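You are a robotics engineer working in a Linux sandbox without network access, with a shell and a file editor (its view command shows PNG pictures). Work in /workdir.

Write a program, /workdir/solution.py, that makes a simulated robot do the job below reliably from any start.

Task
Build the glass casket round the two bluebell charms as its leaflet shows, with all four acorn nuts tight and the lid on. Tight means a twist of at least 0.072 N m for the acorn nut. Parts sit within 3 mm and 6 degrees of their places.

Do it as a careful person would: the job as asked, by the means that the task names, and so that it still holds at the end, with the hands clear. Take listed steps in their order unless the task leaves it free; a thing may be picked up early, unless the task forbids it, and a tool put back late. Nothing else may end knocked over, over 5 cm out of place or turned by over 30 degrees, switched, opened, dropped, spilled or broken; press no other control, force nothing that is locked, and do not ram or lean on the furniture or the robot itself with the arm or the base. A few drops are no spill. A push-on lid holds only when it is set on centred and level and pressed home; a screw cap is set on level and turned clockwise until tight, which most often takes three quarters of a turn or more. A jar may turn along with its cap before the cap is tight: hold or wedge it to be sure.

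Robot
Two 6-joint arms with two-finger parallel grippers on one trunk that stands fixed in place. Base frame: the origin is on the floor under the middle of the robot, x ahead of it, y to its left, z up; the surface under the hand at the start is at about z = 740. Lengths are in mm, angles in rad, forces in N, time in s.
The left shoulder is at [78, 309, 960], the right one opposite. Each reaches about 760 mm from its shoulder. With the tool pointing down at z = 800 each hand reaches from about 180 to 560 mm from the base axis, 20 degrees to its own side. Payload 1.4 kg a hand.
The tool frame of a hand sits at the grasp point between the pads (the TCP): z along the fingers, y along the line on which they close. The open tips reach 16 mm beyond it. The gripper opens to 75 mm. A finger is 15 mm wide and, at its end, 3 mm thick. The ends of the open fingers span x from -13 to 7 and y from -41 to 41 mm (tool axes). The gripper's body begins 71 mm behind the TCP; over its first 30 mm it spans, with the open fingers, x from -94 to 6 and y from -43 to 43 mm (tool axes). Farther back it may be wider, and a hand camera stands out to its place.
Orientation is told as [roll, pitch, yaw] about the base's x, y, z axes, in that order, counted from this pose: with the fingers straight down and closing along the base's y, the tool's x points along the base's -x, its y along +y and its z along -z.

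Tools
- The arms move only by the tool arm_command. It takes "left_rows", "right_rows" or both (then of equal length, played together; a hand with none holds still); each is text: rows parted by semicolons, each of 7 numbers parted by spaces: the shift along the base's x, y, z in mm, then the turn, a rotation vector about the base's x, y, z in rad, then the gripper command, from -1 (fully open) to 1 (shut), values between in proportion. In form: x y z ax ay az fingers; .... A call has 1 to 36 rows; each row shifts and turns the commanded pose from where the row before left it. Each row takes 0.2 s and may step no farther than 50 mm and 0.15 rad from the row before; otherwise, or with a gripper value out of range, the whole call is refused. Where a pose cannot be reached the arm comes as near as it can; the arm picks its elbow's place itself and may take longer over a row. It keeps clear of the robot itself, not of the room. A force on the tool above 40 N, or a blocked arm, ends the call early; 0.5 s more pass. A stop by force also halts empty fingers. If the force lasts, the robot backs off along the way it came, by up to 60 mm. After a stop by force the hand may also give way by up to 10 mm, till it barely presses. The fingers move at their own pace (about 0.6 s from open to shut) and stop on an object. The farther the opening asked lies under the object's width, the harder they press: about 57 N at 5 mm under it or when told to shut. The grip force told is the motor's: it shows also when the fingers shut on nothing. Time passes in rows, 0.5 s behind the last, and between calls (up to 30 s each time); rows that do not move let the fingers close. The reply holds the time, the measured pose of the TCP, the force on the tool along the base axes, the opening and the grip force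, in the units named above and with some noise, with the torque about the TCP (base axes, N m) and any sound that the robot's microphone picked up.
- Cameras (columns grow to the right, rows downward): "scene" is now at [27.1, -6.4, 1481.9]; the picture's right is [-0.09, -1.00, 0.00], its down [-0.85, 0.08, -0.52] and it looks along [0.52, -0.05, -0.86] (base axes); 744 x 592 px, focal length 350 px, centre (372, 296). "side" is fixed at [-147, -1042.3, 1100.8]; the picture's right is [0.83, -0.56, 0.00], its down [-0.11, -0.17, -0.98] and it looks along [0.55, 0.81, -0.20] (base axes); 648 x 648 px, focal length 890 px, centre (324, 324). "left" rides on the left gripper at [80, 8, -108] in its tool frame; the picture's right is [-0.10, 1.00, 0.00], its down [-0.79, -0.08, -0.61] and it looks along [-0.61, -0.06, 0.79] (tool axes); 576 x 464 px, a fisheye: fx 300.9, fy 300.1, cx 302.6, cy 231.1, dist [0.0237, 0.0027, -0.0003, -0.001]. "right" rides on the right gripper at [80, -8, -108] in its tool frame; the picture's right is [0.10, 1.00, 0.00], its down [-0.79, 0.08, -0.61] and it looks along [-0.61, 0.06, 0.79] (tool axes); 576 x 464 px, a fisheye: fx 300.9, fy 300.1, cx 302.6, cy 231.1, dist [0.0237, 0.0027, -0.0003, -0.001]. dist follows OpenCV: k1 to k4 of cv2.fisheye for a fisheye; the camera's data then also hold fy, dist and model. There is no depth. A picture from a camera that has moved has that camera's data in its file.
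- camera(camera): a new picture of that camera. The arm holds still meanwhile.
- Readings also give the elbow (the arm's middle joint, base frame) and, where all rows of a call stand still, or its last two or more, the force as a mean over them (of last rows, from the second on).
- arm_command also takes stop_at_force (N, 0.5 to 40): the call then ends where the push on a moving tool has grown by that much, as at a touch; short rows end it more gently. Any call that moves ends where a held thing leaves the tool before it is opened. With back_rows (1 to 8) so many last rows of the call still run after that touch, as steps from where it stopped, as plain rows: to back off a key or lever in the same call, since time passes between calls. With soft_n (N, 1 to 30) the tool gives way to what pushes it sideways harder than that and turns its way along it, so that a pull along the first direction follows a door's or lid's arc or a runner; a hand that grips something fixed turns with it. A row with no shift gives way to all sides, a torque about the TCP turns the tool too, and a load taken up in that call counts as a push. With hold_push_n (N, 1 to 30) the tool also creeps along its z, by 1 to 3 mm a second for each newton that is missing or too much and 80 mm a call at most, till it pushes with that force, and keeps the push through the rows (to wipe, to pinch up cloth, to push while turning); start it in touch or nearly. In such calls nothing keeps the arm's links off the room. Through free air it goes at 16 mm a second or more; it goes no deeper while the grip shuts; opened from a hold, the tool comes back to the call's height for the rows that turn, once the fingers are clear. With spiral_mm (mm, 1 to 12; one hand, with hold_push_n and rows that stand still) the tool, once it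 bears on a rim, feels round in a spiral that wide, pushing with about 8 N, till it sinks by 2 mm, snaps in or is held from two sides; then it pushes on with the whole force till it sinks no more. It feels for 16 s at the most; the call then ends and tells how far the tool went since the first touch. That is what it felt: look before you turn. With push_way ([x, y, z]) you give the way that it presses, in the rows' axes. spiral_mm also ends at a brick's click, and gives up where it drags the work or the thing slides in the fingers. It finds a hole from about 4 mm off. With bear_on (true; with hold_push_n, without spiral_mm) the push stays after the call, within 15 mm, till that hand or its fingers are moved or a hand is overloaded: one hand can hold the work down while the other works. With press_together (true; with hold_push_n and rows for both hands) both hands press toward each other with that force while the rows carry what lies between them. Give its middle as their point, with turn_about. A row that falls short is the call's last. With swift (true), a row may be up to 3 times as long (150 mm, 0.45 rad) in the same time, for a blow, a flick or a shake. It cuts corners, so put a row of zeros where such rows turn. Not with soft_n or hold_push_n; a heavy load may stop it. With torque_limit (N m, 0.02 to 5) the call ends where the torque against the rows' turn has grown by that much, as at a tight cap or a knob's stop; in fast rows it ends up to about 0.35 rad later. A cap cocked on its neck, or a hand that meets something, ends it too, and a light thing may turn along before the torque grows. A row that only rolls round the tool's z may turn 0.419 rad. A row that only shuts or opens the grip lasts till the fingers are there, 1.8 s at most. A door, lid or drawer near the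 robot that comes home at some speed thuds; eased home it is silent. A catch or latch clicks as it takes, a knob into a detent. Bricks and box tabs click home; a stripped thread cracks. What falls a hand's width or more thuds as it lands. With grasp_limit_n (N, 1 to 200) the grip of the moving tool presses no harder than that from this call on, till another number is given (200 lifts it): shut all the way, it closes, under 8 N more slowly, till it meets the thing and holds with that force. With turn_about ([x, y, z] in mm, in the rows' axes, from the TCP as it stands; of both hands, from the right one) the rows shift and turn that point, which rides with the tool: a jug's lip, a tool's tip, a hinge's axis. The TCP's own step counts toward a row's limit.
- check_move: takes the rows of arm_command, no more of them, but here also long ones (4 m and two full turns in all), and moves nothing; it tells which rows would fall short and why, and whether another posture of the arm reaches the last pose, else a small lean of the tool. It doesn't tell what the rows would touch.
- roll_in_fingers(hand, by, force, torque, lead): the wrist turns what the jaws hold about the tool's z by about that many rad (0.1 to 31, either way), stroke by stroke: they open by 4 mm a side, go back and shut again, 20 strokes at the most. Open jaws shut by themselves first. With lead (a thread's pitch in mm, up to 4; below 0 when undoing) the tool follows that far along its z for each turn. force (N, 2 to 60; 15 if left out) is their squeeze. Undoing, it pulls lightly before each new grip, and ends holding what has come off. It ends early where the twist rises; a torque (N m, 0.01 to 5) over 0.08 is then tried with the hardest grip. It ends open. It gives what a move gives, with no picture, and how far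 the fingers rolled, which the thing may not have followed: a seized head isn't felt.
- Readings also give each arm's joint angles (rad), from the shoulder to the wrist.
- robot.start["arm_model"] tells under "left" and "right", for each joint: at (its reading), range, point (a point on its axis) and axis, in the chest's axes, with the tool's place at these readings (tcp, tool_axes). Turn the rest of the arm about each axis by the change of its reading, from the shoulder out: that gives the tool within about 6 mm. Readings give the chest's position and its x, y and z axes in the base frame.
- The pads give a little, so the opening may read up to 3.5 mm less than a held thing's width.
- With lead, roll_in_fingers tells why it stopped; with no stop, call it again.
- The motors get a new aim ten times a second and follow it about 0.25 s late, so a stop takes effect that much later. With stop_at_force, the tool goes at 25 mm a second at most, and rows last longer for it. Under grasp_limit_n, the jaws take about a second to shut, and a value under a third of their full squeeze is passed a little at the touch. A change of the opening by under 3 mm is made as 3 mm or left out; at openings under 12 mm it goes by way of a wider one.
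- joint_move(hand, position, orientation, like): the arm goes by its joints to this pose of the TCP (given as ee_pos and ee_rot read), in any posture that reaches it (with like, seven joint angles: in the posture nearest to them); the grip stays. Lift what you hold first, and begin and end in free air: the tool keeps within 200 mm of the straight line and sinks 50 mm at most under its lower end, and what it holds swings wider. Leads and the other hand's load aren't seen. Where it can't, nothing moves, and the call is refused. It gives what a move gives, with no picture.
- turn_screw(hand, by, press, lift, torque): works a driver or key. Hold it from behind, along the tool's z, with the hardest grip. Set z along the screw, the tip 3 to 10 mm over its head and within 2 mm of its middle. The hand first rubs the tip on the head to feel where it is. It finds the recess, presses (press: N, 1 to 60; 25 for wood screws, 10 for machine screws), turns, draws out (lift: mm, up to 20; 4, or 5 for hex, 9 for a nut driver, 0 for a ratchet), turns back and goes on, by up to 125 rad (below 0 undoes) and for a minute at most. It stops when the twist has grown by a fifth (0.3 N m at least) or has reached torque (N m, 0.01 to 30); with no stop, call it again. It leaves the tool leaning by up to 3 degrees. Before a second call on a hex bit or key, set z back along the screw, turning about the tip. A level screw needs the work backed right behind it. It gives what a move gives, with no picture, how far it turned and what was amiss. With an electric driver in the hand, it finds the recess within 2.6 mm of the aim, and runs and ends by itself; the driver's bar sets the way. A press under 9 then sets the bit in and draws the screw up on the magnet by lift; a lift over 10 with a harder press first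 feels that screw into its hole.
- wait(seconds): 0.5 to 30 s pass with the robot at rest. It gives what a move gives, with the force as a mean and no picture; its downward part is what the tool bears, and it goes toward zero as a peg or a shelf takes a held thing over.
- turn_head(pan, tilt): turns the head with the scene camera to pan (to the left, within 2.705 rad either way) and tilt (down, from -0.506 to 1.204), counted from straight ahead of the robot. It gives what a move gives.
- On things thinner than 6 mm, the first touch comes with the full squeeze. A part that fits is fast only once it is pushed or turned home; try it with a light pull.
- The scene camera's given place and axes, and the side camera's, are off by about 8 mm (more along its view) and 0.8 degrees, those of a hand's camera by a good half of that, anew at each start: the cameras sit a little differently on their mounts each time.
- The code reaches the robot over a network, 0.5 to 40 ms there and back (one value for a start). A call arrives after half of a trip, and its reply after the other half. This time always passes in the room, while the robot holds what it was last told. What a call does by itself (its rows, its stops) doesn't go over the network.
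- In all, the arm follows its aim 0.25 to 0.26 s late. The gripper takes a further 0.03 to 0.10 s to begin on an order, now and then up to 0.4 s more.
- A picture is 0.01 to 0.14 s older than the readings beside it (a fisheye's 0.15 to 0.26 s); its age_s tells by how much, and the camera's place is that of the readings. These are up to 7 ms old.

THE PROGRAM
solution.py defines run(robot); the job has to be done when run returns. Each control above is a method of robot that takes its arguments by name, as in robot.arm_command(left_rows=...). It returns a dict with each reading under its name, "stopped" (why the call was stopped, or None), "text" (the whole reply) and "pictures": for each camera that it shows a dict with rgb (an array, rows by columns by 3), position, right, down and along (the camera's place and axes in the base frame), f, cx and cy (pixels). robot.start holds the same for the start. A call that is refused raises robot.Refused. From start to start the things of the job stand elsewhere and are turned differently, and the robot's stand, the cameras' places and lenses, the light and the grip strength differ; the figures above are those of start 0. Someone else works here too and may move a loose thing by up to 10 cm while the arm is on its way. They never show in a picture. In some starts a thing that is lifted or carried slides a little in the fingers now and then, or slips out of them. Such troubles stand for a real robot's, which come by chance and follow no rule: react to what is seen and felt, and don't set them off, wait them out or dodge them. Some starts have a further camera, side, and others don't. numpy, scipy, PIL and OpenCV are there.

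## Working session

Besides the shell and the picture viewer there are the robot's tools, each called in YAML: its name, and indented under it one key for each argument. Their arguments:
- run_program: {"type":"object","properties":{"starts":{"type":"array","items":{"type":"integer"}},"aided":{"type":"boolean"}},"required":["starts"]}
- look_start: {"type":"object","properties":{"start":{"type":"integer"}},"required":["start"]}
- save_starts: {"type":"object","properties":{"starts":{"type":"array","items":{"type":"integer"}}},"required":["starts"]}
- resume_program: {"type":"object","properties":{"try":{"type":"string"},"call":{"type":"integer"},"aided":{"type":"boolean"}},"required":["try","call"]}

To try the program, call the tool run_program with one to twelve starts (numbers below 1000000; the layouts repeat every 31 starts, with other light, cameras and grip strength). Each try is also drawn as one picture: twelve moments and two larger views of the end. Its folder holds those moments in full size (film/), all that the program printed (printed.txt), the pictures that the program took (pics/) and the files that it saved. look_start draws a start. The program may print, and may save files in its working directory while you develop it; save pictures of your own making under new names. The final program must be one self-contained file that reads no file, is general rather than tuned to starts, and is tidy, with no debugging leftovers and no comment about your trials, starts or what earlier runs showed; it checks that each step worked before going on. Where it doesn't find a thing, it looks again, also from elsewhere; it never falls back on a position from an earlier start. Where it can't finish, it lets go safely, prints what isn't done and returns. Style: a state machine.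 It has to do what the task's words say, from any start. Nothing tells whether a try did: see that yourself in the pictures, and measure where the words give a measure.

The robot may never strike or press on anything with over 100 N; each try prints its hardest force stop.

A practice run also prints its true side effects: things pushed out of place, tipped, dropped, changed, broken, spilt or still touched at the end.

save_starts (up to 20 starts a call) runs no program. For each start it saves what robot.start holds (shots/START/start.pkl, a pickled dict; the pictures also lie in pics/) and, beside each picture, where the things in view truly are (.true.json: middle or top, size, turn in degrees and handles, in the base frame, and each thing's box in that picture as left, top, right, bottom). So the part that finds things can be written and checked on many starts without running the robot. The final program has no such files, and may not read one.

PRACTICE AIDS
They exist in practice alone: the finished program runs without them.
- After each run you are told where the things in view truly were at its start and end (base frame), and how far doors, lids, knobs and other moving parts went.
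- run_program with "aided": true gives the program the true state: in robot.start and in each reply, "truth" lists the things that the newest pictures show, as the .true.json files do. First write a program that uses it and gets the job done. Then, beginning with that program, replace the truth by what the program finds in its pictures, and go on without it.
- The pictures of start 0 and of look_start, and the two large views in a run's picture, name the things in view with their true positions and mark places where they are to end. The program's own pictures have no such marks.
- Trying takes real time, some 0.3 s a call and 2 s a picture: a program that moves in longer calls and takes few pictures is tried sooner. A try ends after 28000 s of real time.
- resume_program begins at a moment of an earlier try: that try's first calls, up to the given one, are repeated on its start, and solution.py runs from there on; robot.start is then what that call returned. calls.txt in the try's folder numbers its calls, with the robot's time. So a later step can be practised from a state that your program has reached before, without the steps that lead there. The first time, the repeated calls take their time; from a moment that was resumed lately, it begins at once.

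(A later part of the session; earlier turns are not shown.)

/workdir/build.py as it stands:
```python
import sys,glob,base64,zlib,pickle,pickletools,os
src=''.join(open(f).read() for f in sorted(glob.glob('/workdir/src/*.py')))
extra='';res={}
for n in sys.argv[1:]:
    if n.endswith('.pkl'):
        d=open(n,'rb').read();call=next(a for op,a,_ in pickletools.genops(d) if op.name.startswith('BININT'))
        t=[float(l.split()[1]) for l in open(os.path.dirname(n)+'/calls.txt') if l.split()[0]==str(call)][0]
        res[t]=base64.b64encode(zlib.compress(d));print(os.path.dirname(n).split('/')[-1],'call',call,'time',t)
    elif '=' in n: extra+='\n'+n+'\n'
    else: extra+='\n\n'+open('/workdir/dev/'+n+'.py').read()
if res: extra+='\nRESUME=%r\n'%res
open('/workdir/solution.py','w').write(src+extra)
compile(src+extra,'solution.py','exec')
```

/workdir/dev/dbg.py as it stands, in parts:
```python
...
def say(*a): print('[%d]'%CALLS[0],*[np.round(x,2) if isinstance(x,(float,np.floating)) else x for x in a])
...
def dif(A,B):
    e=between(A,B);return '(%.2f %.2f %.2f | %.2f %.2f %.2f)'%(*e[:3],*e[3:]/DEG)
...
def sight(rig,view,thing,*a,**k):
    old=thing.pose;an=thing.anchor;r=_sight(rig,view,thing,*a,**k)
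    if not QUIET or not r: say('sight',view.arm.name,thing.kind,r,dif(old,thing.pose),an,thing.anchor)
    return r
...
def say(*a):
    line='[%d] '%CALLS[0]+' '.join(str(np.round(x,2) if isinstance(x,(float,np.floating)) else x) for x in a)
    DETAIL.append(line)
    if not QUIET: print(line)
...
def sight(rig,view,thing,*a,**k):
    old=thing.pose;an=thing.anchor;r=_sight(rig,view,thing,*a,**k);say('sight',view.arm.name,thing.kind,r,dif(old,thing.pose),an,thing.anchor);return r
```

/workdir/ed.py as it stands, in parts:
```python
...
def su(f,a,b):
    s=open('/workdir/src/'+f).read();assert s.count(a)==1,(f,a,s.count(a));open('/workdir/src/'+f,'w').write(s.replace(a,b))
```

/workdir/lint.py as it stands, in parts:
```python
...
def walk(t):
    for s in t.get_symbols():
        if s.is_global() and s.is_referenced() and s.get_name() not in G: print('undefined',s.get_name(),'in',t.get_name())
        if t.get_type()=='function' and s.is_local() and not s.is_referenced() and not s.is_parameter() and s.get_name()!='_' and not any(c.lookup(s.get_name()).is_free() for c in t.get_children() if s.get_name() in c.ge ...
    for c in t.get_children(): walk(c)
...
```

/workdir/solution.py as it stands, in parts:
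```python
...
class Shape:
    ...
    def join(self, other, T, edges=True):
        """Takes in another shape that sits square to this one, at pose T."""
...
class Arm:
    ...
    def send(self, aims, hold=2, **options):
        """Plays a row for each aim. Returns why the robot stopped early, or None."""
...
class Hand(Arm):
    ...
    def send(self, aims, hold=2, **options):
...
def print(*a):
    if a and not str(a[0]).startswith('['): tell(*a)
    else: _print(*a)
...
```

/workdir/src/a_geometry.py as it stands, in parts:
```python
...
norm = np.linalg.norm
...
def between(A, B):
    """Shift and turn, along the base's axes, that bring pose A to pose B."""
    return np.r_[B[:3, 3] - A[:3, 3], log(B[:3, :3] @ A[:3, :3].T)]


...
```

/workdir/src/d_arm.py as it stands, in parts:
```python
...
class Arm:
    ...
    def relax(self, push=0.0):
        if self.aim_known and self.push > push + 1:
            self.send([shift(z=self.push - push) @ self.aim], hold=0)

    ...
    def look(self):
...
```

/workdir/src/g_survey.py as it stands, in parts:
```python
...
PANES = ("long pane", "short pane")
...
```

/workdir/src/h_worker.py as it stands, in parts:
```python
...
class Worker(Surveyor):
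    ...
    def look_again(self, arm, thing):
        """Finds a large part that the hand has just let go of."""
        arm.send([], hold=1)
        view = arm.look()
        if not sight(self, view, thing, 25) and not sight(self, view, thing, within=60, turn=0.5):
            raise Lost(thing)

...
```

```bash
cd /workdir && cat > e1.py <<'EOF'
from ed import *
su('h_worker','''                if short < np.clip(entry / 3.5, 2, 4):
                    return arm.relax(9)''','''                if short < np.clip(entry / 3.5, 2, 4) and not self.beside_slot(arm, seat, goal, holder or self.base):
                    return arm.relax(9)''')
su('h_worker','''    def inspect(self, arm, thing):''','''    def beside_slot(self, arm, seat, goal, holder):
        """Whether a pane has slid down beside its slot. The hand may also be off because the holder has given way."""
        if arm.held.kind not in PANES or norm((arm.pose - goal)[:2, 3]) < 3:
            return False
        sight(self, arm.look(), holder, 12, 0.25)
        say('   beside', dif(holder.pose @ seat, arm.pose @ arm.hold))
        return norm(between(holder.pose @ seat, arm.pose @ arm.hold)[:2]) > 3

    def inspect(self, arm, thing):''')
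EOF
cat ed.py; python3 e1.py; grep -n "say(" src/*.py | grep -v "^[^:]*:[0-9]*: *say(" ; grep -n "say(" src/*.py | grep -E "look\(|arm\.(send|travel)"; cat lint.py; cat src/i_reach.py
```

```text
import re
def rep(f,a,b,new):
    s=open('/workdir/src/'+f).read();i=s.index(a);j=s.index(b,i) if b else len(s);open('/workdir/src/'+f,'w').write(s[:i]+new+s[j:])
def su(f,a,b):
    s=open('/workdir/src/'+f).read();assert s.count(a)==1,(f,a,s.count(a));open('/workdir/src/'+f,'w').write(s.replace(a,b))
src/i_reach.py:120:        say('   rake down', dif(goals[0], arm.pose)); arm.send([], hold=1); arm.look()
src/i_reach.py:124:        say('   rake end', dif(goals[-1], arm.pose)); arm.send([], hold=1); arm.look()
import ast,builtins,glob,symtable,re
src=''.join(open(f).read() for f in sorted(glob.glob('/workdir/src/*.py')))
top=symtable.symtable(src,'s','exec');G={s.get_name() for s in top.get_symbols() if s.is_assigned() or s.is_imported() or s.is_namespace()}|set(dir(builtins))|{'say','dif','show'}
def walk(t):
    for s in t.get_symbols():
        if s.is_global() and s.is_referenced() and s.get_name() not in G: print('undefined',s.get_name(),'in',t.get_name())
        if t.get_type()=='function' and s.is_local() and not s.is_referenced() and not s.is_parameter() and s.get_name()!='_' and not any(c.lookup(s.get_name()).is_free() for c in t.get_children() if s.get_name() in c.get_identifiers()): print('unused',s.get_name(),'in',t.get_name())
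    for c in t.get_children(): walk(c)
walk(top)
tree=ast.parse(src);attrs={n.attr for n in ast.walk(tree) if isinstance(n,ast.Attribute) and isinstance(n.ctx,ast.Store)}|{n.name for n in ast.walk(tree) if isinstance(n,ast.FunctionDef)}|{t.id for c in ast.walk(tree) if isinstance(c,ast.ClassDef) for a in c.body if isinstance(a,ast.Assign) for t in a.targets}
print({n.attr for n in ast.walk(tree) if isinstance(n,ast.Attribute) and isinstance(n.value,ast.Name) and n.value.id in('self','arm','thing','rig','nut','helper','view','grip','fit','chosen','plan') and n.attr not in attrs})
for n in G-set(dir(builtins))|{n.name for n in ast.walk(tree) if isinstance(n,ast.FunctionDef)}:
    if len(re.findall(r'\b'+n+r'\b',src))==1: print('unreferenced',n)


# ---------------------------------------------------------------- things beyond reach

def hook_pose(place, direction, bar, aside, pitch, margin):
    """Pose of the rim round a place, with one bar on the table `margin` beyond it and the rest pitched up."""
    inner, half = (31, 51) if bar % 2 else (51, 31)
    edge = flat(*place[:2], TABLE + 0.5, direction) @ shift(margin + 13, aside * (half - margin))
    return edge @ pose(ry(pitch)) @ shift(-inner - 13) @ pose(rz(-bar * np.pi / 2))


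class Gatherer(Worker):
    """Brings into reach what lies too far: small things with the rim as a rake, panes by sliding their rack."""

    rack_home = None

    def free(self, thing):
        """Makes a thing that cannot be picked up as it lies easier to get at."""
        loose = [other for other in self.scene.all("cushion", "lid", *SMALL) if other is not thing and self.carrier(other) is None]
        for other in sorted(loose, key=lambda other: norm(other.place - thing.place))[:3]:
            if pick_cost(self, other) < np.inf and pick_cost(self, thing, [other]) < pick_cost(self, thing) - 5:
                return self.put_aside(other)
        thing.studied = False
        shoving = self.plan_shove(thing) if thing.kind == "nut" else None
        if shoving is not None:
            self.haul(thing, shoving)
            self.study(thing)
        elif thing.kind in SMALL and self.carrier(self.scene.one("rim")) is None:
            self.rake(thing)
        else:
            raise Trouble("the %s cannot be reached" % thing.kind)

    def plan_shove(self, nut):
        """A plan that slides a nut away from what it lies against, or None."""
        now, targets = self.scene.free_around(nut.middle[None], [nut])[0], []
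        for length, angle in itertools.product((12, 22, 35), np.arange(12) * np.pi / 6):
            step = length * rz(angle)[:, 0]
            room = self.scene.free_around(nut.middle + np.outer((0.3, 0.6, 1), step), [nut])
            if 0 < now < 14 and room.min() > now and room[-1] > now + 4:
                targets.append((shift(*step) @ nut.pose, length / 10 + max(24 - room[-1], 0)))
        return plan(self, nut, targets, edge_grips(nut)) if targets else None

    def free_run(self, arm, thing, direction):
        """The places through which a small thing can be drawn in that direction."""
        radius = 18 if thing.kind == "charm" else 10
        ignore = self.scene.all(*SMALL) + self.scene.all("nut board") * bool(thing.corners()[:, 2].max() > TABLE + 17)
        run = thing.middle + np.outer(np.arange(0, 161, 8), rz(direction)[:, 0])
        room = self.scene.free_around(run, ignore)
        stop = (room < min(radius + 4, room[0] - 1)) | (np.array([arm.distance(p) for p in run]) < 570)
        return run[:np.r_[stop, True].argmax()]

    def rake_path(self, arm, grip, thing, start, run):
        """The rim's poses while it draws a thing along the run, as far as rim and hand stay clear."""
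        skin, small, path, lift = Thing("rim", None).skin(), self.scene.all("rim", *SMALL), [], 0
        highest = 10 if thing.corners()[:, 2].max() > TABLE + 17 else 1.5
        for place in run:
            T = shift(*(place - run[0])) @ start
            while self.scene.clearance(apply(shift(z=lift) @ T, skin), small, table=False) < 1 and lift <= highest:
                lift += 1
            T = shift(z=lift) @ T
            hand = placed(arm.side, T @ grip.pose, hand_points(13))
            if lift > highest or self.scene.clearance(hand, small, table=False) < 1.5 or arm.spare(T @ grip.pose) < 8:
                break
            path.append(T)
        return path

    def plan_rake(self, thing):
        """The best way to drop the rim over a thing and draw it nearer: a plan, and the rim's path."""
        rim, arm, radius = self.scene.one("rim"), self.nearest_arm(thing.middle), 17 if thing.kind == "charm" else 9
        outward, skin, starts = arm.azimuth(thing.middle), rim.skin(), []
        for grip in rake_grips(rim):
            T = rim.pose @ grip.pose
            cost = grip.cost + failure_cost(arm, grip, rim) + reach_cost(arm, T)
            cost += room_cost(arm, T, grip.opening, rim, self.scene.all("rim board"))
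            bars = [bar for bar in range(4) if rz(bar * np.pi / 2)[:, 0] @ grip.pose[:3, 3] < 0 and cost < np.inf]
            for bar, turn, aside, pitch, margin in itertools.product(
                    bars, np.arange(-48, 49, 8) * DEG, (-1, 0, 1), np.arange(0, 19, 3) * DEG, (3.5, 6, 10)):
                start = hook_pose(thing.middle, outward + turn, bar, aside, pitch, radius + margin)
                total = cost + reach_cost(arm, start @ grip.pose) * 1.5 + 25 / margin + 10 * pitch
                if total < np.inf and all(apply(start @ grip.pose, points)[:, 2].min() > TABLE + gap
                                          for points, gap in ((BULK_POINTS, 7), (TIP_CORNERS, -1.1))):
                    starts.append((total, grip, start, outward + turn, margin))
        runs = {k: self.free_run(arm, thing, outward + np.pi + k * 8 * DEG) for k in range(-7, 8)}
        chosen, route, least = None, None, np.inf
        for cost, grip, start, direction, margin in sorted(starts, key=lambda entry: entry[0]):
            if cost >= least:
                break
            landing = apply(start, skin)
            room = min(self.scene.clearance(landing, [rim, thing], table=False),
                       self.scene.clearance(landing, self.scene.all("rim", "nut board", "rim board", *SMALL), table=False) - 4)
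            if room < 1:
                continue
            cost += max(4 - room, 0) + 4 * (thing.distance(landing).min() < 1)
            for k, run in runs.items():
                askew = abs(outward + k * 8 * DEG - direction)
                if askew > 25 * DEG or len(run) < 4 or cost + 8 * askew + max(arm.distance(run[-1]) - 610, 0) / 3 >= least:
                    continue
                path = self.rake_path(arm, grip, thing, start, run)
                end = run[max(len(path) - 2, 0)]
                total = cost + 8 * askew + max(arm.distance(end) - 610, 0) / 3
                if len(path) > 3 and total < least:
                    chosen, route, least = Plan(arm, grip, start, total), (path, end), total
        return chosen, route

    def rake(self, thing):
        rim = self.scene.one("rim")
        chosen, route = self.plan_rake(thing)
        if chosen is None:
            raise Trouble("the %s cannot be raked" % thing.kind)
        path, end = route
        arm = self.fetch(rim, chosen)
        arm.travel(above(arm, path[0] @ inv(arm.hold), 30))
        self.check_hold(arm, arm.look(), 2)
        goals = [T @ inv(arm.hold) for T in path]
        if arm.spare(goals[0]) < 4:
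            goals = [T @ chosen.grip.pose for T in path]
        arm.settle(shift(z=15) @ goals[0], (1.5, 1.5, 3), 1.0 * DEG, 5)
        say('   rake over', dif(goals[0], arm.pose), arm.spare(goals[0]))
        press_down(arm, goals[0], 0, beyond=3)
        say('   rake down', dif(goals[0], arm.pose)); arm.send([], hold=1); arm.look()
        for goal in goals[1:]:
            if arm.glide(shift(z=-1.5) @ goal, hold=0):
                break
        say('   rake end', dif(goals[-1], arm.pose)); arm.send([], hold=1); arm.look()
        arm.nudge(4 * unit(path[0][:3, 3] - path[-1][:3, 3]), hold=0)
        arm.rise(35)
        thing.put(shift(*(end - thing.middle)) @ thing.pose)
        for other in self.scene.all(*SMALL):
            other.studied &= norm(other.place - thing.place) > 150
        self.set_down(arm, arm.origin)
        self.study(thing)

    def slide_cost(self, thing, T, ignore=()):
        """What speaks against sliding the rack or the casket to a pose."""
        step, footprint = between(thing.pose, T), np.array(frame(*thing.solids[0, 1, :2], 4, 16))
        way, ignore = [moved(thing.pose, step * u) for u in np.linspace(0, 1, 7)[1:]], [thing, *thing.parts, *ignore]
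        now = self.scene.clearance(apply(thing.pose, footprint), ignore, table=False)
        room = self.scene.clearance(np.vstack([apply(A, footprint) for A in way]), ignore, table=False)
        if room < min(4, now - 1) or self.scene.inside([T[:3, 3]])[0] < 0.85 * thing.solids[0, 1, :2].min():
            return np.inf
        return max(15 - room, 0) / 3 + max(-self.scene.inside(apply(T, footprint)).min(), 0) / 8

    def plan_rack(self):
        """A plan that slides the rack to where the panes that are left can be picked up."""
        rack, targets, least = self.scene.one("rack"), [], np.inf
        pane = max(rack.parts, key=lambda pane: self.nearest_arm(pane.place).distance(pane.place))
        steps = itertools.product(range(-180, 21, 10), range(-150, 151, 15), [0], [0], [0], np.arange(-48, 49, 12) * DEG)
        for cost, step in sorted(((norm(step[:2]) / 12 + 8 * abs(step[5]), step) for step in steps)):
            T = moved(rack.pose, np.array(step))
            there = T @ rack.parts[pane]
            arm = self.nearest_arm(there[:3, 3])
            if cost < least + 3 and arm.distance(there[:3, 3]) < 625:
                cost += min(grip.cost + 2 * reach_cost(arm, there @ grip.pose) for grip in grips(pane))
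                cost += self.slide_cost(rack, T) if cost < least + 3 else np.inf
                if cost < np.inf:
                    targets.append((T, cost))
                    least = min(least, cost)
        chosen = plan(self, rack, targets, rail_grips())
        if chosen is None:
            inward = self.nearest_arm(rack.place).azimuth(rack.place) + np.pi
            targets = [shift(*45 * rz(inward + a)[:, 0]) @ rack.pose for a in (0, 0.3, -0.3, 0.6, -0.6)]
            chosen = plan(self, rack, [(T, self.slide_cost(rack, T) + k) for k, T in enumerate(targets)],
                          [grip for lean in (8, -8) for grip in rail_grips(lean * DEG)])
        return chosen

    def plan_rack_home(self):
        rack = self.scene.one("rack")
        step = between(self.rack_home, rack.pose)
        targets = [moved(self.rack_home, step * (*[min(left / norm(step[:3]), 1)] * 3, 0, 0, 0)) for left in (0, 12, 24, 34)]
        return plan(self, rack, [(T, 2 * k + min(self.slide_cost(rack, T), 50)) for k, T in enumerate(targets)], rail_grips())

    def haul(self, thing, chosen):
        """Takes hold of a thing, slides it over the table and lets go."""
        arm = self.take_hold(thing, chosen)
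        if thing.kind == "rack" and self.rack_home is None:
            self.rack_home = thing.pose
        arm.relax(3)
        start, arm.sliding = arm.pose, True
        step = between(start, chosen.target @ inv(arm.hold))
        count = int(max(norm(step[:3]) / 15, abs(step[5]) / 0.1)) + 1
        for u in np.r_[np.arange(1, count + 1) / count, 1]:
            if arm.glide(moved(start, step * u), pace=5, hold=0) or norm(arm.aim[:3, 3] - arm.reading[:3, 3]) > 18:
                break
        say('   slid', dif(moved(start, step), arm.pose), arm.force)
        release(arm, chosen.grip.opening, 65)

    def drag(self, thing, chosen):
        """Slides the rack or the casket, and finds it again."""
        if chosen is None:
            raise Trouble("no way to slide the " + thing.kind)
        self.haul(thing, chosen)
        thing.put(flat(*thing.place[:2], TABLE, heading(thing.pose)))
        self.look_again(arm, thing)Traceback (most recent call last):
  File "/workdir/e1.py", line 2, in <module>
    su('h_worker','''                if short < np.clip(entry / 3.5, 2, 4):
    ~~^^^^^^^^^^^^^^^^^^^^^^^^^^^^^^^^^^^^^^^^^^^^^^^^^^^^^^^^^^^^^^^^^^^^^
                        return arm.relax(9)''','''                if short < np.clip(entry / 3.5, 2, 4) and not self.beside_slot(arm, seat, goal, holder or self.base):
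                        ^^^^^^^^^^^^^^^^^^^^^^^^^^^^^^^^^^^^^^^^^^^^^^^^^^^^^^^^^^^^^^^^^^^^^^^^^^^^^^^^^^^^^^^^^^^^^^^^^^^^^^^^^^^^^^^^^^^^^^^^^^^^^^^^^^^^^^^^^^^^^^^
                        return arm.relax(9)''')
                        ^^^^^^^^^^^^^^^^^^^^^^^
  File "/workdir/ed.py", line 5, in su
    s=open('/workdir/src/'+f).read();assert s.count(a)==1,(f,a,s.count(a));open('/workdir/src/'+f,'w').write(s.replace(a,b))
      ~~~~^^^^^^^^^^^^^^^^^^^
FileNotFoundError: [Errno 2] No such file or directory: '/workdir/src/h_worker'
```

```bash
cd /workdir && sed -i "s/su('h_worker'/su('h_worker.py'/" e1.py && cat >> e1.py <<'EOF'
su('i_reach.py','self.look_again(arm, thing)','self.look_again(chosen.arm, thing)')
su('i_reach.py',"arm.pose)); arm.send([], hold=1); arm.look()\n        for","arm.pose))\n        for")
su('i_reach.py',"arm.pose)); arm.send([], hold=1); arm.look()\n        arm.nudge","arm.pose))\n        arm.nudge")
EOF
python3 e1.py && cat > final.py <<'EOF'
import glob,re
src=''.join(open(f).read() for f in sorted(glob.glob('/workdir/src/*.py')))
out=''.join(l for l in src.splitlines(True) if not l.lstrip().startswith('say('))
assert 'say(' not in out
compile(out,'solution.py','exec')
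open('/workdir/solution.py','w').write(out if out.endswith('\n') else out+'\n')
print(len(out.splitlines()),'lines')
EOF
python3 final.py; python3 lint.py | grep -v "^unused"; python3 -m pyflakes solution.py 2>&1 | head; python3 --version
```

```text
3327 lines
undefined traceback in step
set()
python3.13: No module named pyflakes
Python 3.13.15
```

```bash
cd /workdir && cat > lint2.py <<'EOF'
import ast
tree=ast.parse(open('/workdir/solution.py').read())
for f in ast.walk(tree):
    if isinstance(f,ast.FunctionDef):
        st={n.id for n in ast.walk(f) if isinstance(n,ast.Name) and isinstance(n.ctx,ast.Store)}|{a.arg for a in f.args.args}
        ld={n.id for n in ast.walk(f) if isinstance(n,ast.Name) and isinstance(n.ctx,ast.Load)}
        u=st-ld-{'_','self'}
        if u: print(f.name,f.lineno,u)
names={n.id for n in ast.walk(tree) if isinstance(n,ast.Name) and isinstance(n.ctx,ast.Load)}|{n.attr for n in ast.walk(tree) if isinstance(n,ast.Attribute) and isinstance(n.ctx,ast.Load)}|{n.value for n in ast.walk(tree) if isinstance(n,ast.Constant) and isinstance(n.value,str)}
for n in ast.walk(tree):
    if isinstance(n,(ast.FunctionDef,ast.ClassDef)) and n.name not in names and not n.name.startswith('__'): print('never used',n.name)
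    if isinstance(n,ast.Attribute) and isinstance(n.ctx,ast.Store) and n.attr not in names: print('attr never read',n.attr,n.lineno)
    if isinstance(n,(ast.Import,ast.ImportFrom)):
        for a in n.names:
            if (a.asname or a.name) not in names: print('import',a.name)
for n in tree.body:
    if isinstance(n,ast.Assign):
        for t in ast.walk(n):
            if isinstance(t,ast.Name) and isinstance(t.ctx,ast.Store) and t.id not in names: print('const',t.id)
print('longest',max(len(l) for l in open('/workdir/solution.py')))
EOF
python3 lint2.py; head -30 solution.py; cat src/g_survey.py
```

```text
bail_merit 1632 {'normal', 'uv'}
_solve 987 {'anchor'}
longest 153
"""Builds the glass casket: cushion, charms, panes, rim, acorn nuts, lid.

Lengths are in mm, angles in rad. A pose is a 4 x 4 matrix in the base frame.
"""
import contextlib
import copy
import itertools

import cv2
import numpy as np
from scipy.ndimage import map_coordinates
from scipy.spatial import cKDTree

TABLE = 740.0
DEG = np.pi / 180
DOWN = np.diag([-1.0, 1.0, -1.0])
UP = np.array([0.0, 0.0, 1.0])
norm = np.linalg.norm


class Trouble(Exception):
    """A step did not work out; the state machine decides what to try next."""


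class Astray(Trouble):
    """The casket stands where the work on it cannot go on."""


class Lost(Trouble):
    """A part is not where it was last seen."""


# ---------------------------------------------------------------- knowing where everything is

LARGE = ("base", "cushion", "rack", "rim", "lid")
PANES = ("long pane", "short pane")
SMALL = {"charm": 2, "nut": 4}
HEAD_VIEWS = ((0, 0.95), (-0.4, 1.05), (0.4, 1.05), (0, 0.7))
LEAST_SCORE = {"charm": 0.27, "nut": 0.8}


class Surveyor(Rig):
    """Finds the large things with the head's camera, and the small ones with those of the hands."""

    def __init__(self, robot):
        super().__init__(robot)
        self.head_error, self.forgotten = np.eye(4), []

    @property
    def base(self):
        return self.scene.one("base")

    def carrier(self, thing):
        return next((other for other in self.scene.things if thing in other.parts), None)

    def nearest_arm(self, place):
        return min(self.arms, key=lambda arm: arm.distance(place))

    def head_view(self, pan, tilt):
        for arm in self.arms:
            if not arm.parked:
                arm.park()
        self.call("turn_head", pan=pan, tilt=tilt)
        view = View(self.robot.camera(camera="scene")["pictures"]["scene"])
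        view.pose = self.head_error @ view.pose
        return view

    def take_stock(self):
        for angles in HEAD_VIEWS:
            found = lay_out(self.head_view(*angles))
            missing = [kind for kind in LARGE if not found.all(kind)]
            if not missing:
                self.scene.things, self.scene.outline = found.things, found.outline
                return
        raise Trouble("not found: " + ", ".join(missing))

    def calibrate_arms(self):
        """Calibrates both arms, and brings what only the head has seen into line with what they saw."""
        large = self.scene.all(*LARGE)
        surveyed = {thing: thing.pose for thing in self.scene.things}
        outline = np.c_[self.scene.outline, np.zeros(len(self.scene.outline))]
        for arm in self.arms:
            calibrate(self, arm, [self.base] + sorted(set(large) - {self.base}, key=lambda thing: arm.distance(thing.place))[:2])
            seen = [thing for thing in large if thing.anchor is not None]
            if len(seen) < 2:
                raise Trouble("the %s hand's camera does not find the parts" % arm.name)
            change = rigid_match(np.array([surveyed[thing][:3, 3] for thing in seen]), np.array([thing.place for thing in seen]))
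            for thing in self.scene.things:
                if thing.anchor is None and thing.kind not in ("slab", "guard") and self.carrier(thing) is None:
                    thing.put(change @ surveyed[thing])
            self.scene.outline = apply(change, outline)[:, :2].astype(np.float32)
        self.head_error, self.calibrated = change @ self.head_error, True
        self.scene.one("rim board").put(shift(z=TABLE - self.scene.one("rim").place[2]) @ self.scene.one("rim").pose)

    def review(self, angles=HEAD_VIEWS[0], radius=150):
        """Finds anew, with the head's camera, the large things that have been moved. Gives the rest of the picture."""
        view, held, shown = self.head_view(*angles), [arm.held for arm in self.arms], []
        for thing in self.scene.all(*LARGE):
            if thing in held or self.carrier(thing) is not None:
                continue
            others = [other for other in self.scene.things if other not in (thing, *thing.parts)
                      and other.kind not in SMALL and (other.kind, thing.kind) != ("rim board", "rim")]
            chart, paint = chart_of(self.scene, view, others, 0), paint_of(thing)
            here, fit = chart.locate(paint, thing.pose, 12, 0.08), chart.locate(paint, thing.pose, radius, np.pi / 2)
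            say('   review', thing.kind, here.score, fit.score, dif(thing.pose, fit.pose))
            if here.score < 0.5 and fit.score > max(here.score + 0.12, 0.4):
                thing.put(fit.pose)
                thing.anchor = None
                if thing.kind == "rim" and norm((thing.place - self.scene.one("rim board").place)[:2]) > 40:
                    thing.put(chart.locate(paint, shift(z=TABLE - thing.place[2]) @ thing.pose, 20, 0.1).pose)
            elif here.score > 0.4:
                shown += [apply(here.pose @ inv(thing.pose), body) for body in thing.bodies()]
        return view.without(*shown, margin=1)

    def overviews(self, arm):
        """Poses from which a hand's camera looks down on the table."""
        poses = [hand_pose(shoulder(arm.side) + rz(azimuth) @ (r, 0, z), azimuth + turn, tilt)
                 for azimuth in np.arange(-40, 81, 15) * DEG * -arm.side for r in (240, 330, 420, 510) for z in (-40, 60)
                 for turn in (0, 1.3, -1.3) for tilt in (0, 0.3)]
        return [T for T in poses if arm.spare(T) > SPARE and T[0, 3] > 200 and arm.room(T) > 30]

    def is_new(self, kind, place, but=None, share=1.0):
        return all(norm((thing.middle - place)[:2]) > share * (14, 26, 30)[(thing.kind, kind).count("charm")]
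                   for thing in self.scene.all(*SMALL) if thing is not but)

    def is_frame(self, place):
        """Whether brass that is seen at a place belongs to the lid, the rim or a pane."""
        return any(thing.distance(place[None])[0] < 1.5 for thing in self.scene.all("lid", "rim", *PANES))

    def strangers(self, view, but=None, close=True, everywhere=False):
        """Nuts and charms in a picture that are not known yet, as (kind, place); and the view that was searched."""
        low = self.scene.all(*SMALL, "nut board")
        chart = chart_of(self.scene, view, [thing for thing in self.scene.things if thing not in low], 3 if close else 1, everywhere)
        for board in self.scene.all("nut board") if close else ():
            fit = refine([chart.view.showing(40 * chart.tints["table"])], board.shape, board.pose, (3, 3, 0.01, 1e-4, 1e-4, 0.01), 4)
            board.pose = fit.pose if fit.score > 0.3 else board.pose
        found = []
        for _, kind, place in chart.small_things(close):
            if everywhere:
                for _ in range(2):
                    place = view.on_level(view.pixel(place), levels_at(self.scene, place, 0)[-1] + 9)
            room = self.scene.free_around(place[None], low + self.scene.all(*PLATES, *PANES) * everywhere)[0]
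            if abs(place[1]) < 560 and room > 1 and self.is_new(kind, place, but):
                found.append((kind, place))
        return found, chart.view

    def missing(self):
        return [kind for kind, count in SMALL.items() for _ in range(count - len(self.scene.all(kind)))]

    def search_table(self, centre, dropped=False):
        """Looks over the table, first near that place, until all charms and nuts are known."""
        found, blanks = self.strangers(self.review(), close=False)[0], []
        spots = GRID[self.scene.free_around(GRID, self.scene.all(*SMALL, *PLATES, *PANES)) > 4]
        weight = 1 / (1 + (norm(spots - centre[:2], axis=1) / 150) ** 2)
        poses = [(arm, T) for arm in self.arms if arm.held is None for T in self.overviews(arm)]

        def overlooked(view, margin):
            return np.all([overlooks(view, spots + margin * corner) for corner in CORNERS], axis=0)

        def gain(arm, T):
            arm.open_view.pose = T @ arm.mount
            return weight[overlooked(arm.open_view, 8)].sum() * (0.6 if arm.parked else 1)

        for k in range(16):
            say('overview', k, [(k, p[:2].round()) for k, p in found])
            for kind, place in found:
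                fresh = self.is_new(kind, place) and sum(norm(place - blank) < 20 for blank in blanks) < 2
                if self.missing() and fresh and not self.take_in(kind, place):
                    blanks.append(place)
            if not self.missing():
                return
            if k == 6:
                found = self.strangers(self.review(HEAD_VIEWS[1]), close=False)[0]
                continue
            arm, T = poses.pop(np.argmax([gain(*entry) for entry in poses]))
            arm.grip = -1.0
            arm.travel(T)
            found, view = self.strangers(arm.look(), everywhere=dropped or k > 3)
            weight[overlooked(arm.open_view, 8)] *= 0.3
            weight[overlooked(view, 14)] *= 0.1
        raise Trouble("not found: a " + " and a ".join(self.missing()))

    def take_in(self, kind, place):
        """Studies what may be a charm or nut, and keeps it if it is one."""
        thing = self.scene.add(kind, flat(*place[:2], levels_at(self.scene, place, 0.1)[-1], 0))
        try:
            self.study(thing, SMALL)
        except Lost:
            self.scene.things.remove(thing)
            return False
        for other in self.forgotten:
            if other.kind == thing.kind and norm(other.middle - thing.middle) < 15:
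                thing.failures = other.failures
        kin = [other for other in self.scene.all(thing.kind) if other is not thing]
        if len(kin) == SMALL[thing.kind]:
            # One too many: one of the others has been moved since it was seen.
            loose = [other for other in kin if self.carrier(other) is None]
            self.scene.things.remove(min(loose or [thing], key=lambda other: norm(other.place - thing.place)))
        return True

    def study(self, thing, kinds=()):
        """Looks at a charm or nut from two sides, to tell how it lies and which of the kinds it is."""
        views, free, upright = [], [arm for arm in self.arms if arm.held is None], stands(thing) and not kinds
        for turn in (0.7, -0.9):
            _, T, arm = min(((*arm.overlook(thing.middle, turn), arm) for arm in free),
                            key=lambda way: way[0] + 0.1 * way[2].distance(thing.middle) + 1000 * bool(views and way[2] is not views[0].arm))
            if T is None:
                raise Lost(thing, "cannot be looked at")
            arm.grip = -1.0
            arm.travel(T)
            views.append(arm.look())
            place, spread = thing.middle, 8
            if len(views) == 1 or not thing.studied:
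                near = [other for _, other in self.strangers(views[-1], thing)[0] if norm(other - place) < 45]
                place, spread = min(near, key=lambda other: norm(other - thing.middle), default=place), 18
            thing.studied, hope = False, 0
            for kind in kinds or [thing.kind]:
                fit = fit_nut(self.scene, views, place, spread, upright) if kind == "nut" else fit_charm(self.scene, views, place, spread)
                say('   study', arm.name[0], kind, fit.score, fit.pose is not None and show(fit.pose), place[:2].round())
                merit = fit.score / LEAST_SCORE[kind] / (1 if kinds else 0.85)
                hope = max(hope, merit)
                if merit > 1 and self.is_new(kind, fit.pose[:3, 3], thing, 0.6) and not self.is_frame(Thing(kind, fit.pose).middle):
                    thing.become(kind, fit.pose)
                    thing.studied, thing.views = True, views
                    break
            if hope < 0.5:
                break
        if not thing.studied:
            raise Lost(thing)

    def look_at(self, place, turn, distance=110):
        """A picture of a place by the nearer of the free hands."""
        arm = min(self.arms, key=lambda arm: (arm.held is not None, arm.distance(place)))
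        arm.grip = -1.0
        arm.travel(arm.viewpoint(place, turn, distance=distance))
        return arm.look()

    def find_again(self, thing):
        """Seeks a large part that has been moved or has fallen."""
        fits = []
        for angles, turn in zip(HEAD_VIEWS, (0.3, -0.9, 1.0)):
            self.review(angles, 250)
            view = self.look_at(thing.place + 15 * UP, turn, 130)
            apart = view if thing is self.base else view.without(*self.base.bodies())
            if thing.kind in ("base", "rack") and (sight(self, apart, thing, 25) or sight(self, apart, thing, within=110, turn=np.pi / 2)):
                return
            fits.append(fit_anyhow(self.scene, view, thing, thing.place))
            say('   anyhow', thing.kind, fits[-1].score, fits[-1].pose is not None and show(fits[-1].pose))
            if best(fits).score > 0.5 - 0.08 * len(fits):
                thing.put(best(fits).pose)
                thing.anchor = None
                if rests(thing.kind, thing.pose):
                    thing.put(flat(*thing.place[:2], rest_level(thing.pose), heading(thing.pose)))
                    sight(self, apart, thing)
                return
        raise Lost(thing, "is not found")
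```

```bash
cd /workdir && grep -n -A12 "^def bail_merit" src/f_small.py; grep -n -A32 "def _solve" src/d_arm.py
```

```text
19:def bail_merit(view, T):
20-    """How well the picture shows a dark bail where a charm at pose T would have it."""
21-    points, uv, _, normal = edge_pixels(view, SHAPES["bail"], T)
22-    if len(points) < 4:
23-        return 0.0
24-    core = np.c_[np.minimum(points[:, 0], BAIL[0]), 0 * points[:, 0], points[:, 2]]
25-    inside, outside = (view.sample(view.pixel(apply(T, core + (points - core) * k))[None])[0] for k in (0.45, 1.7))
26-    darker = np.log((outside[:, 1:].sum(1) + 8) / (inside[:, 1:].sum(1) + 8))
27-    return np.clip(darker, -0.2, 0.45).sum() / 20
28-
29-
30-def fit_charm(scene, views, place, spread):
31-    """A charm lying near that place, level or leaning on something. The last view counts most."""
295:    def _solve(self):
296-        n = len(ERROR_SPREAD)
297-        prior = np.r_[np.tile(ERROR_SPREAD, 2), np.tile([300, 300, 0.5, 3], len(self.anchors))] ** -2.0
298-        for k in range(12):
299-            distrust = 0.5 if k < 5 and not self.calibrated else 1
300-            H, g = np.diag(prior), np.zeros(len(prior))
301-            g[:2 * n] = prior[:2 * n] * np.concatenate([arm.errors - typical_errors(arm.side) for arm in self.arms])
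302-            g[2 * n + 2::4] = prior[2 * n + 2::4] * (np.array(self.anchors)[:, 2] - self.levels)
303-            for *sighting, weight in self.sightings:
304-                miss, J = self._misfit(*sighting)
305-                used = np.flatnonzero(J.any(0))
306-                JW = J[:, used].T @ weight / (1 + miss @ weight @ miss / 12) ** distrust
307-                H[np.ix_(used, used)] += JW @ J[:, used]
308-                g[used] += JW @ miss
309-            self.covariance = np.linalg.inv(H)
310-            step = -self.covariance @ g
311-            for arm, change in zip(self.arms, step[:2 * n].reshape(2, n)):
312-                arm.errors += change
313-            for anchor, change in zip(self.anchors, step[2 * n:].reshape(-1, 4)):
314-                anchor += change
315-            if -step @ g < 0.3 and distrust == 1:
316-                break
```

```bash
cd /workdir && sed -i 's/    points, uv, _, normal = edge_pixels(view, SHAPES\["bail"\], T)/    points = edge_pixels(view, SHAPES["bail"], T)[0]/' src/f_small.py && cp -r src src_048 && python3 build.py dbg QUIET=True MAXSET=10 main && df -h /workdir | tail -1
```

```text
/dev/vda        252G  2.9G   79G   4% /
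```

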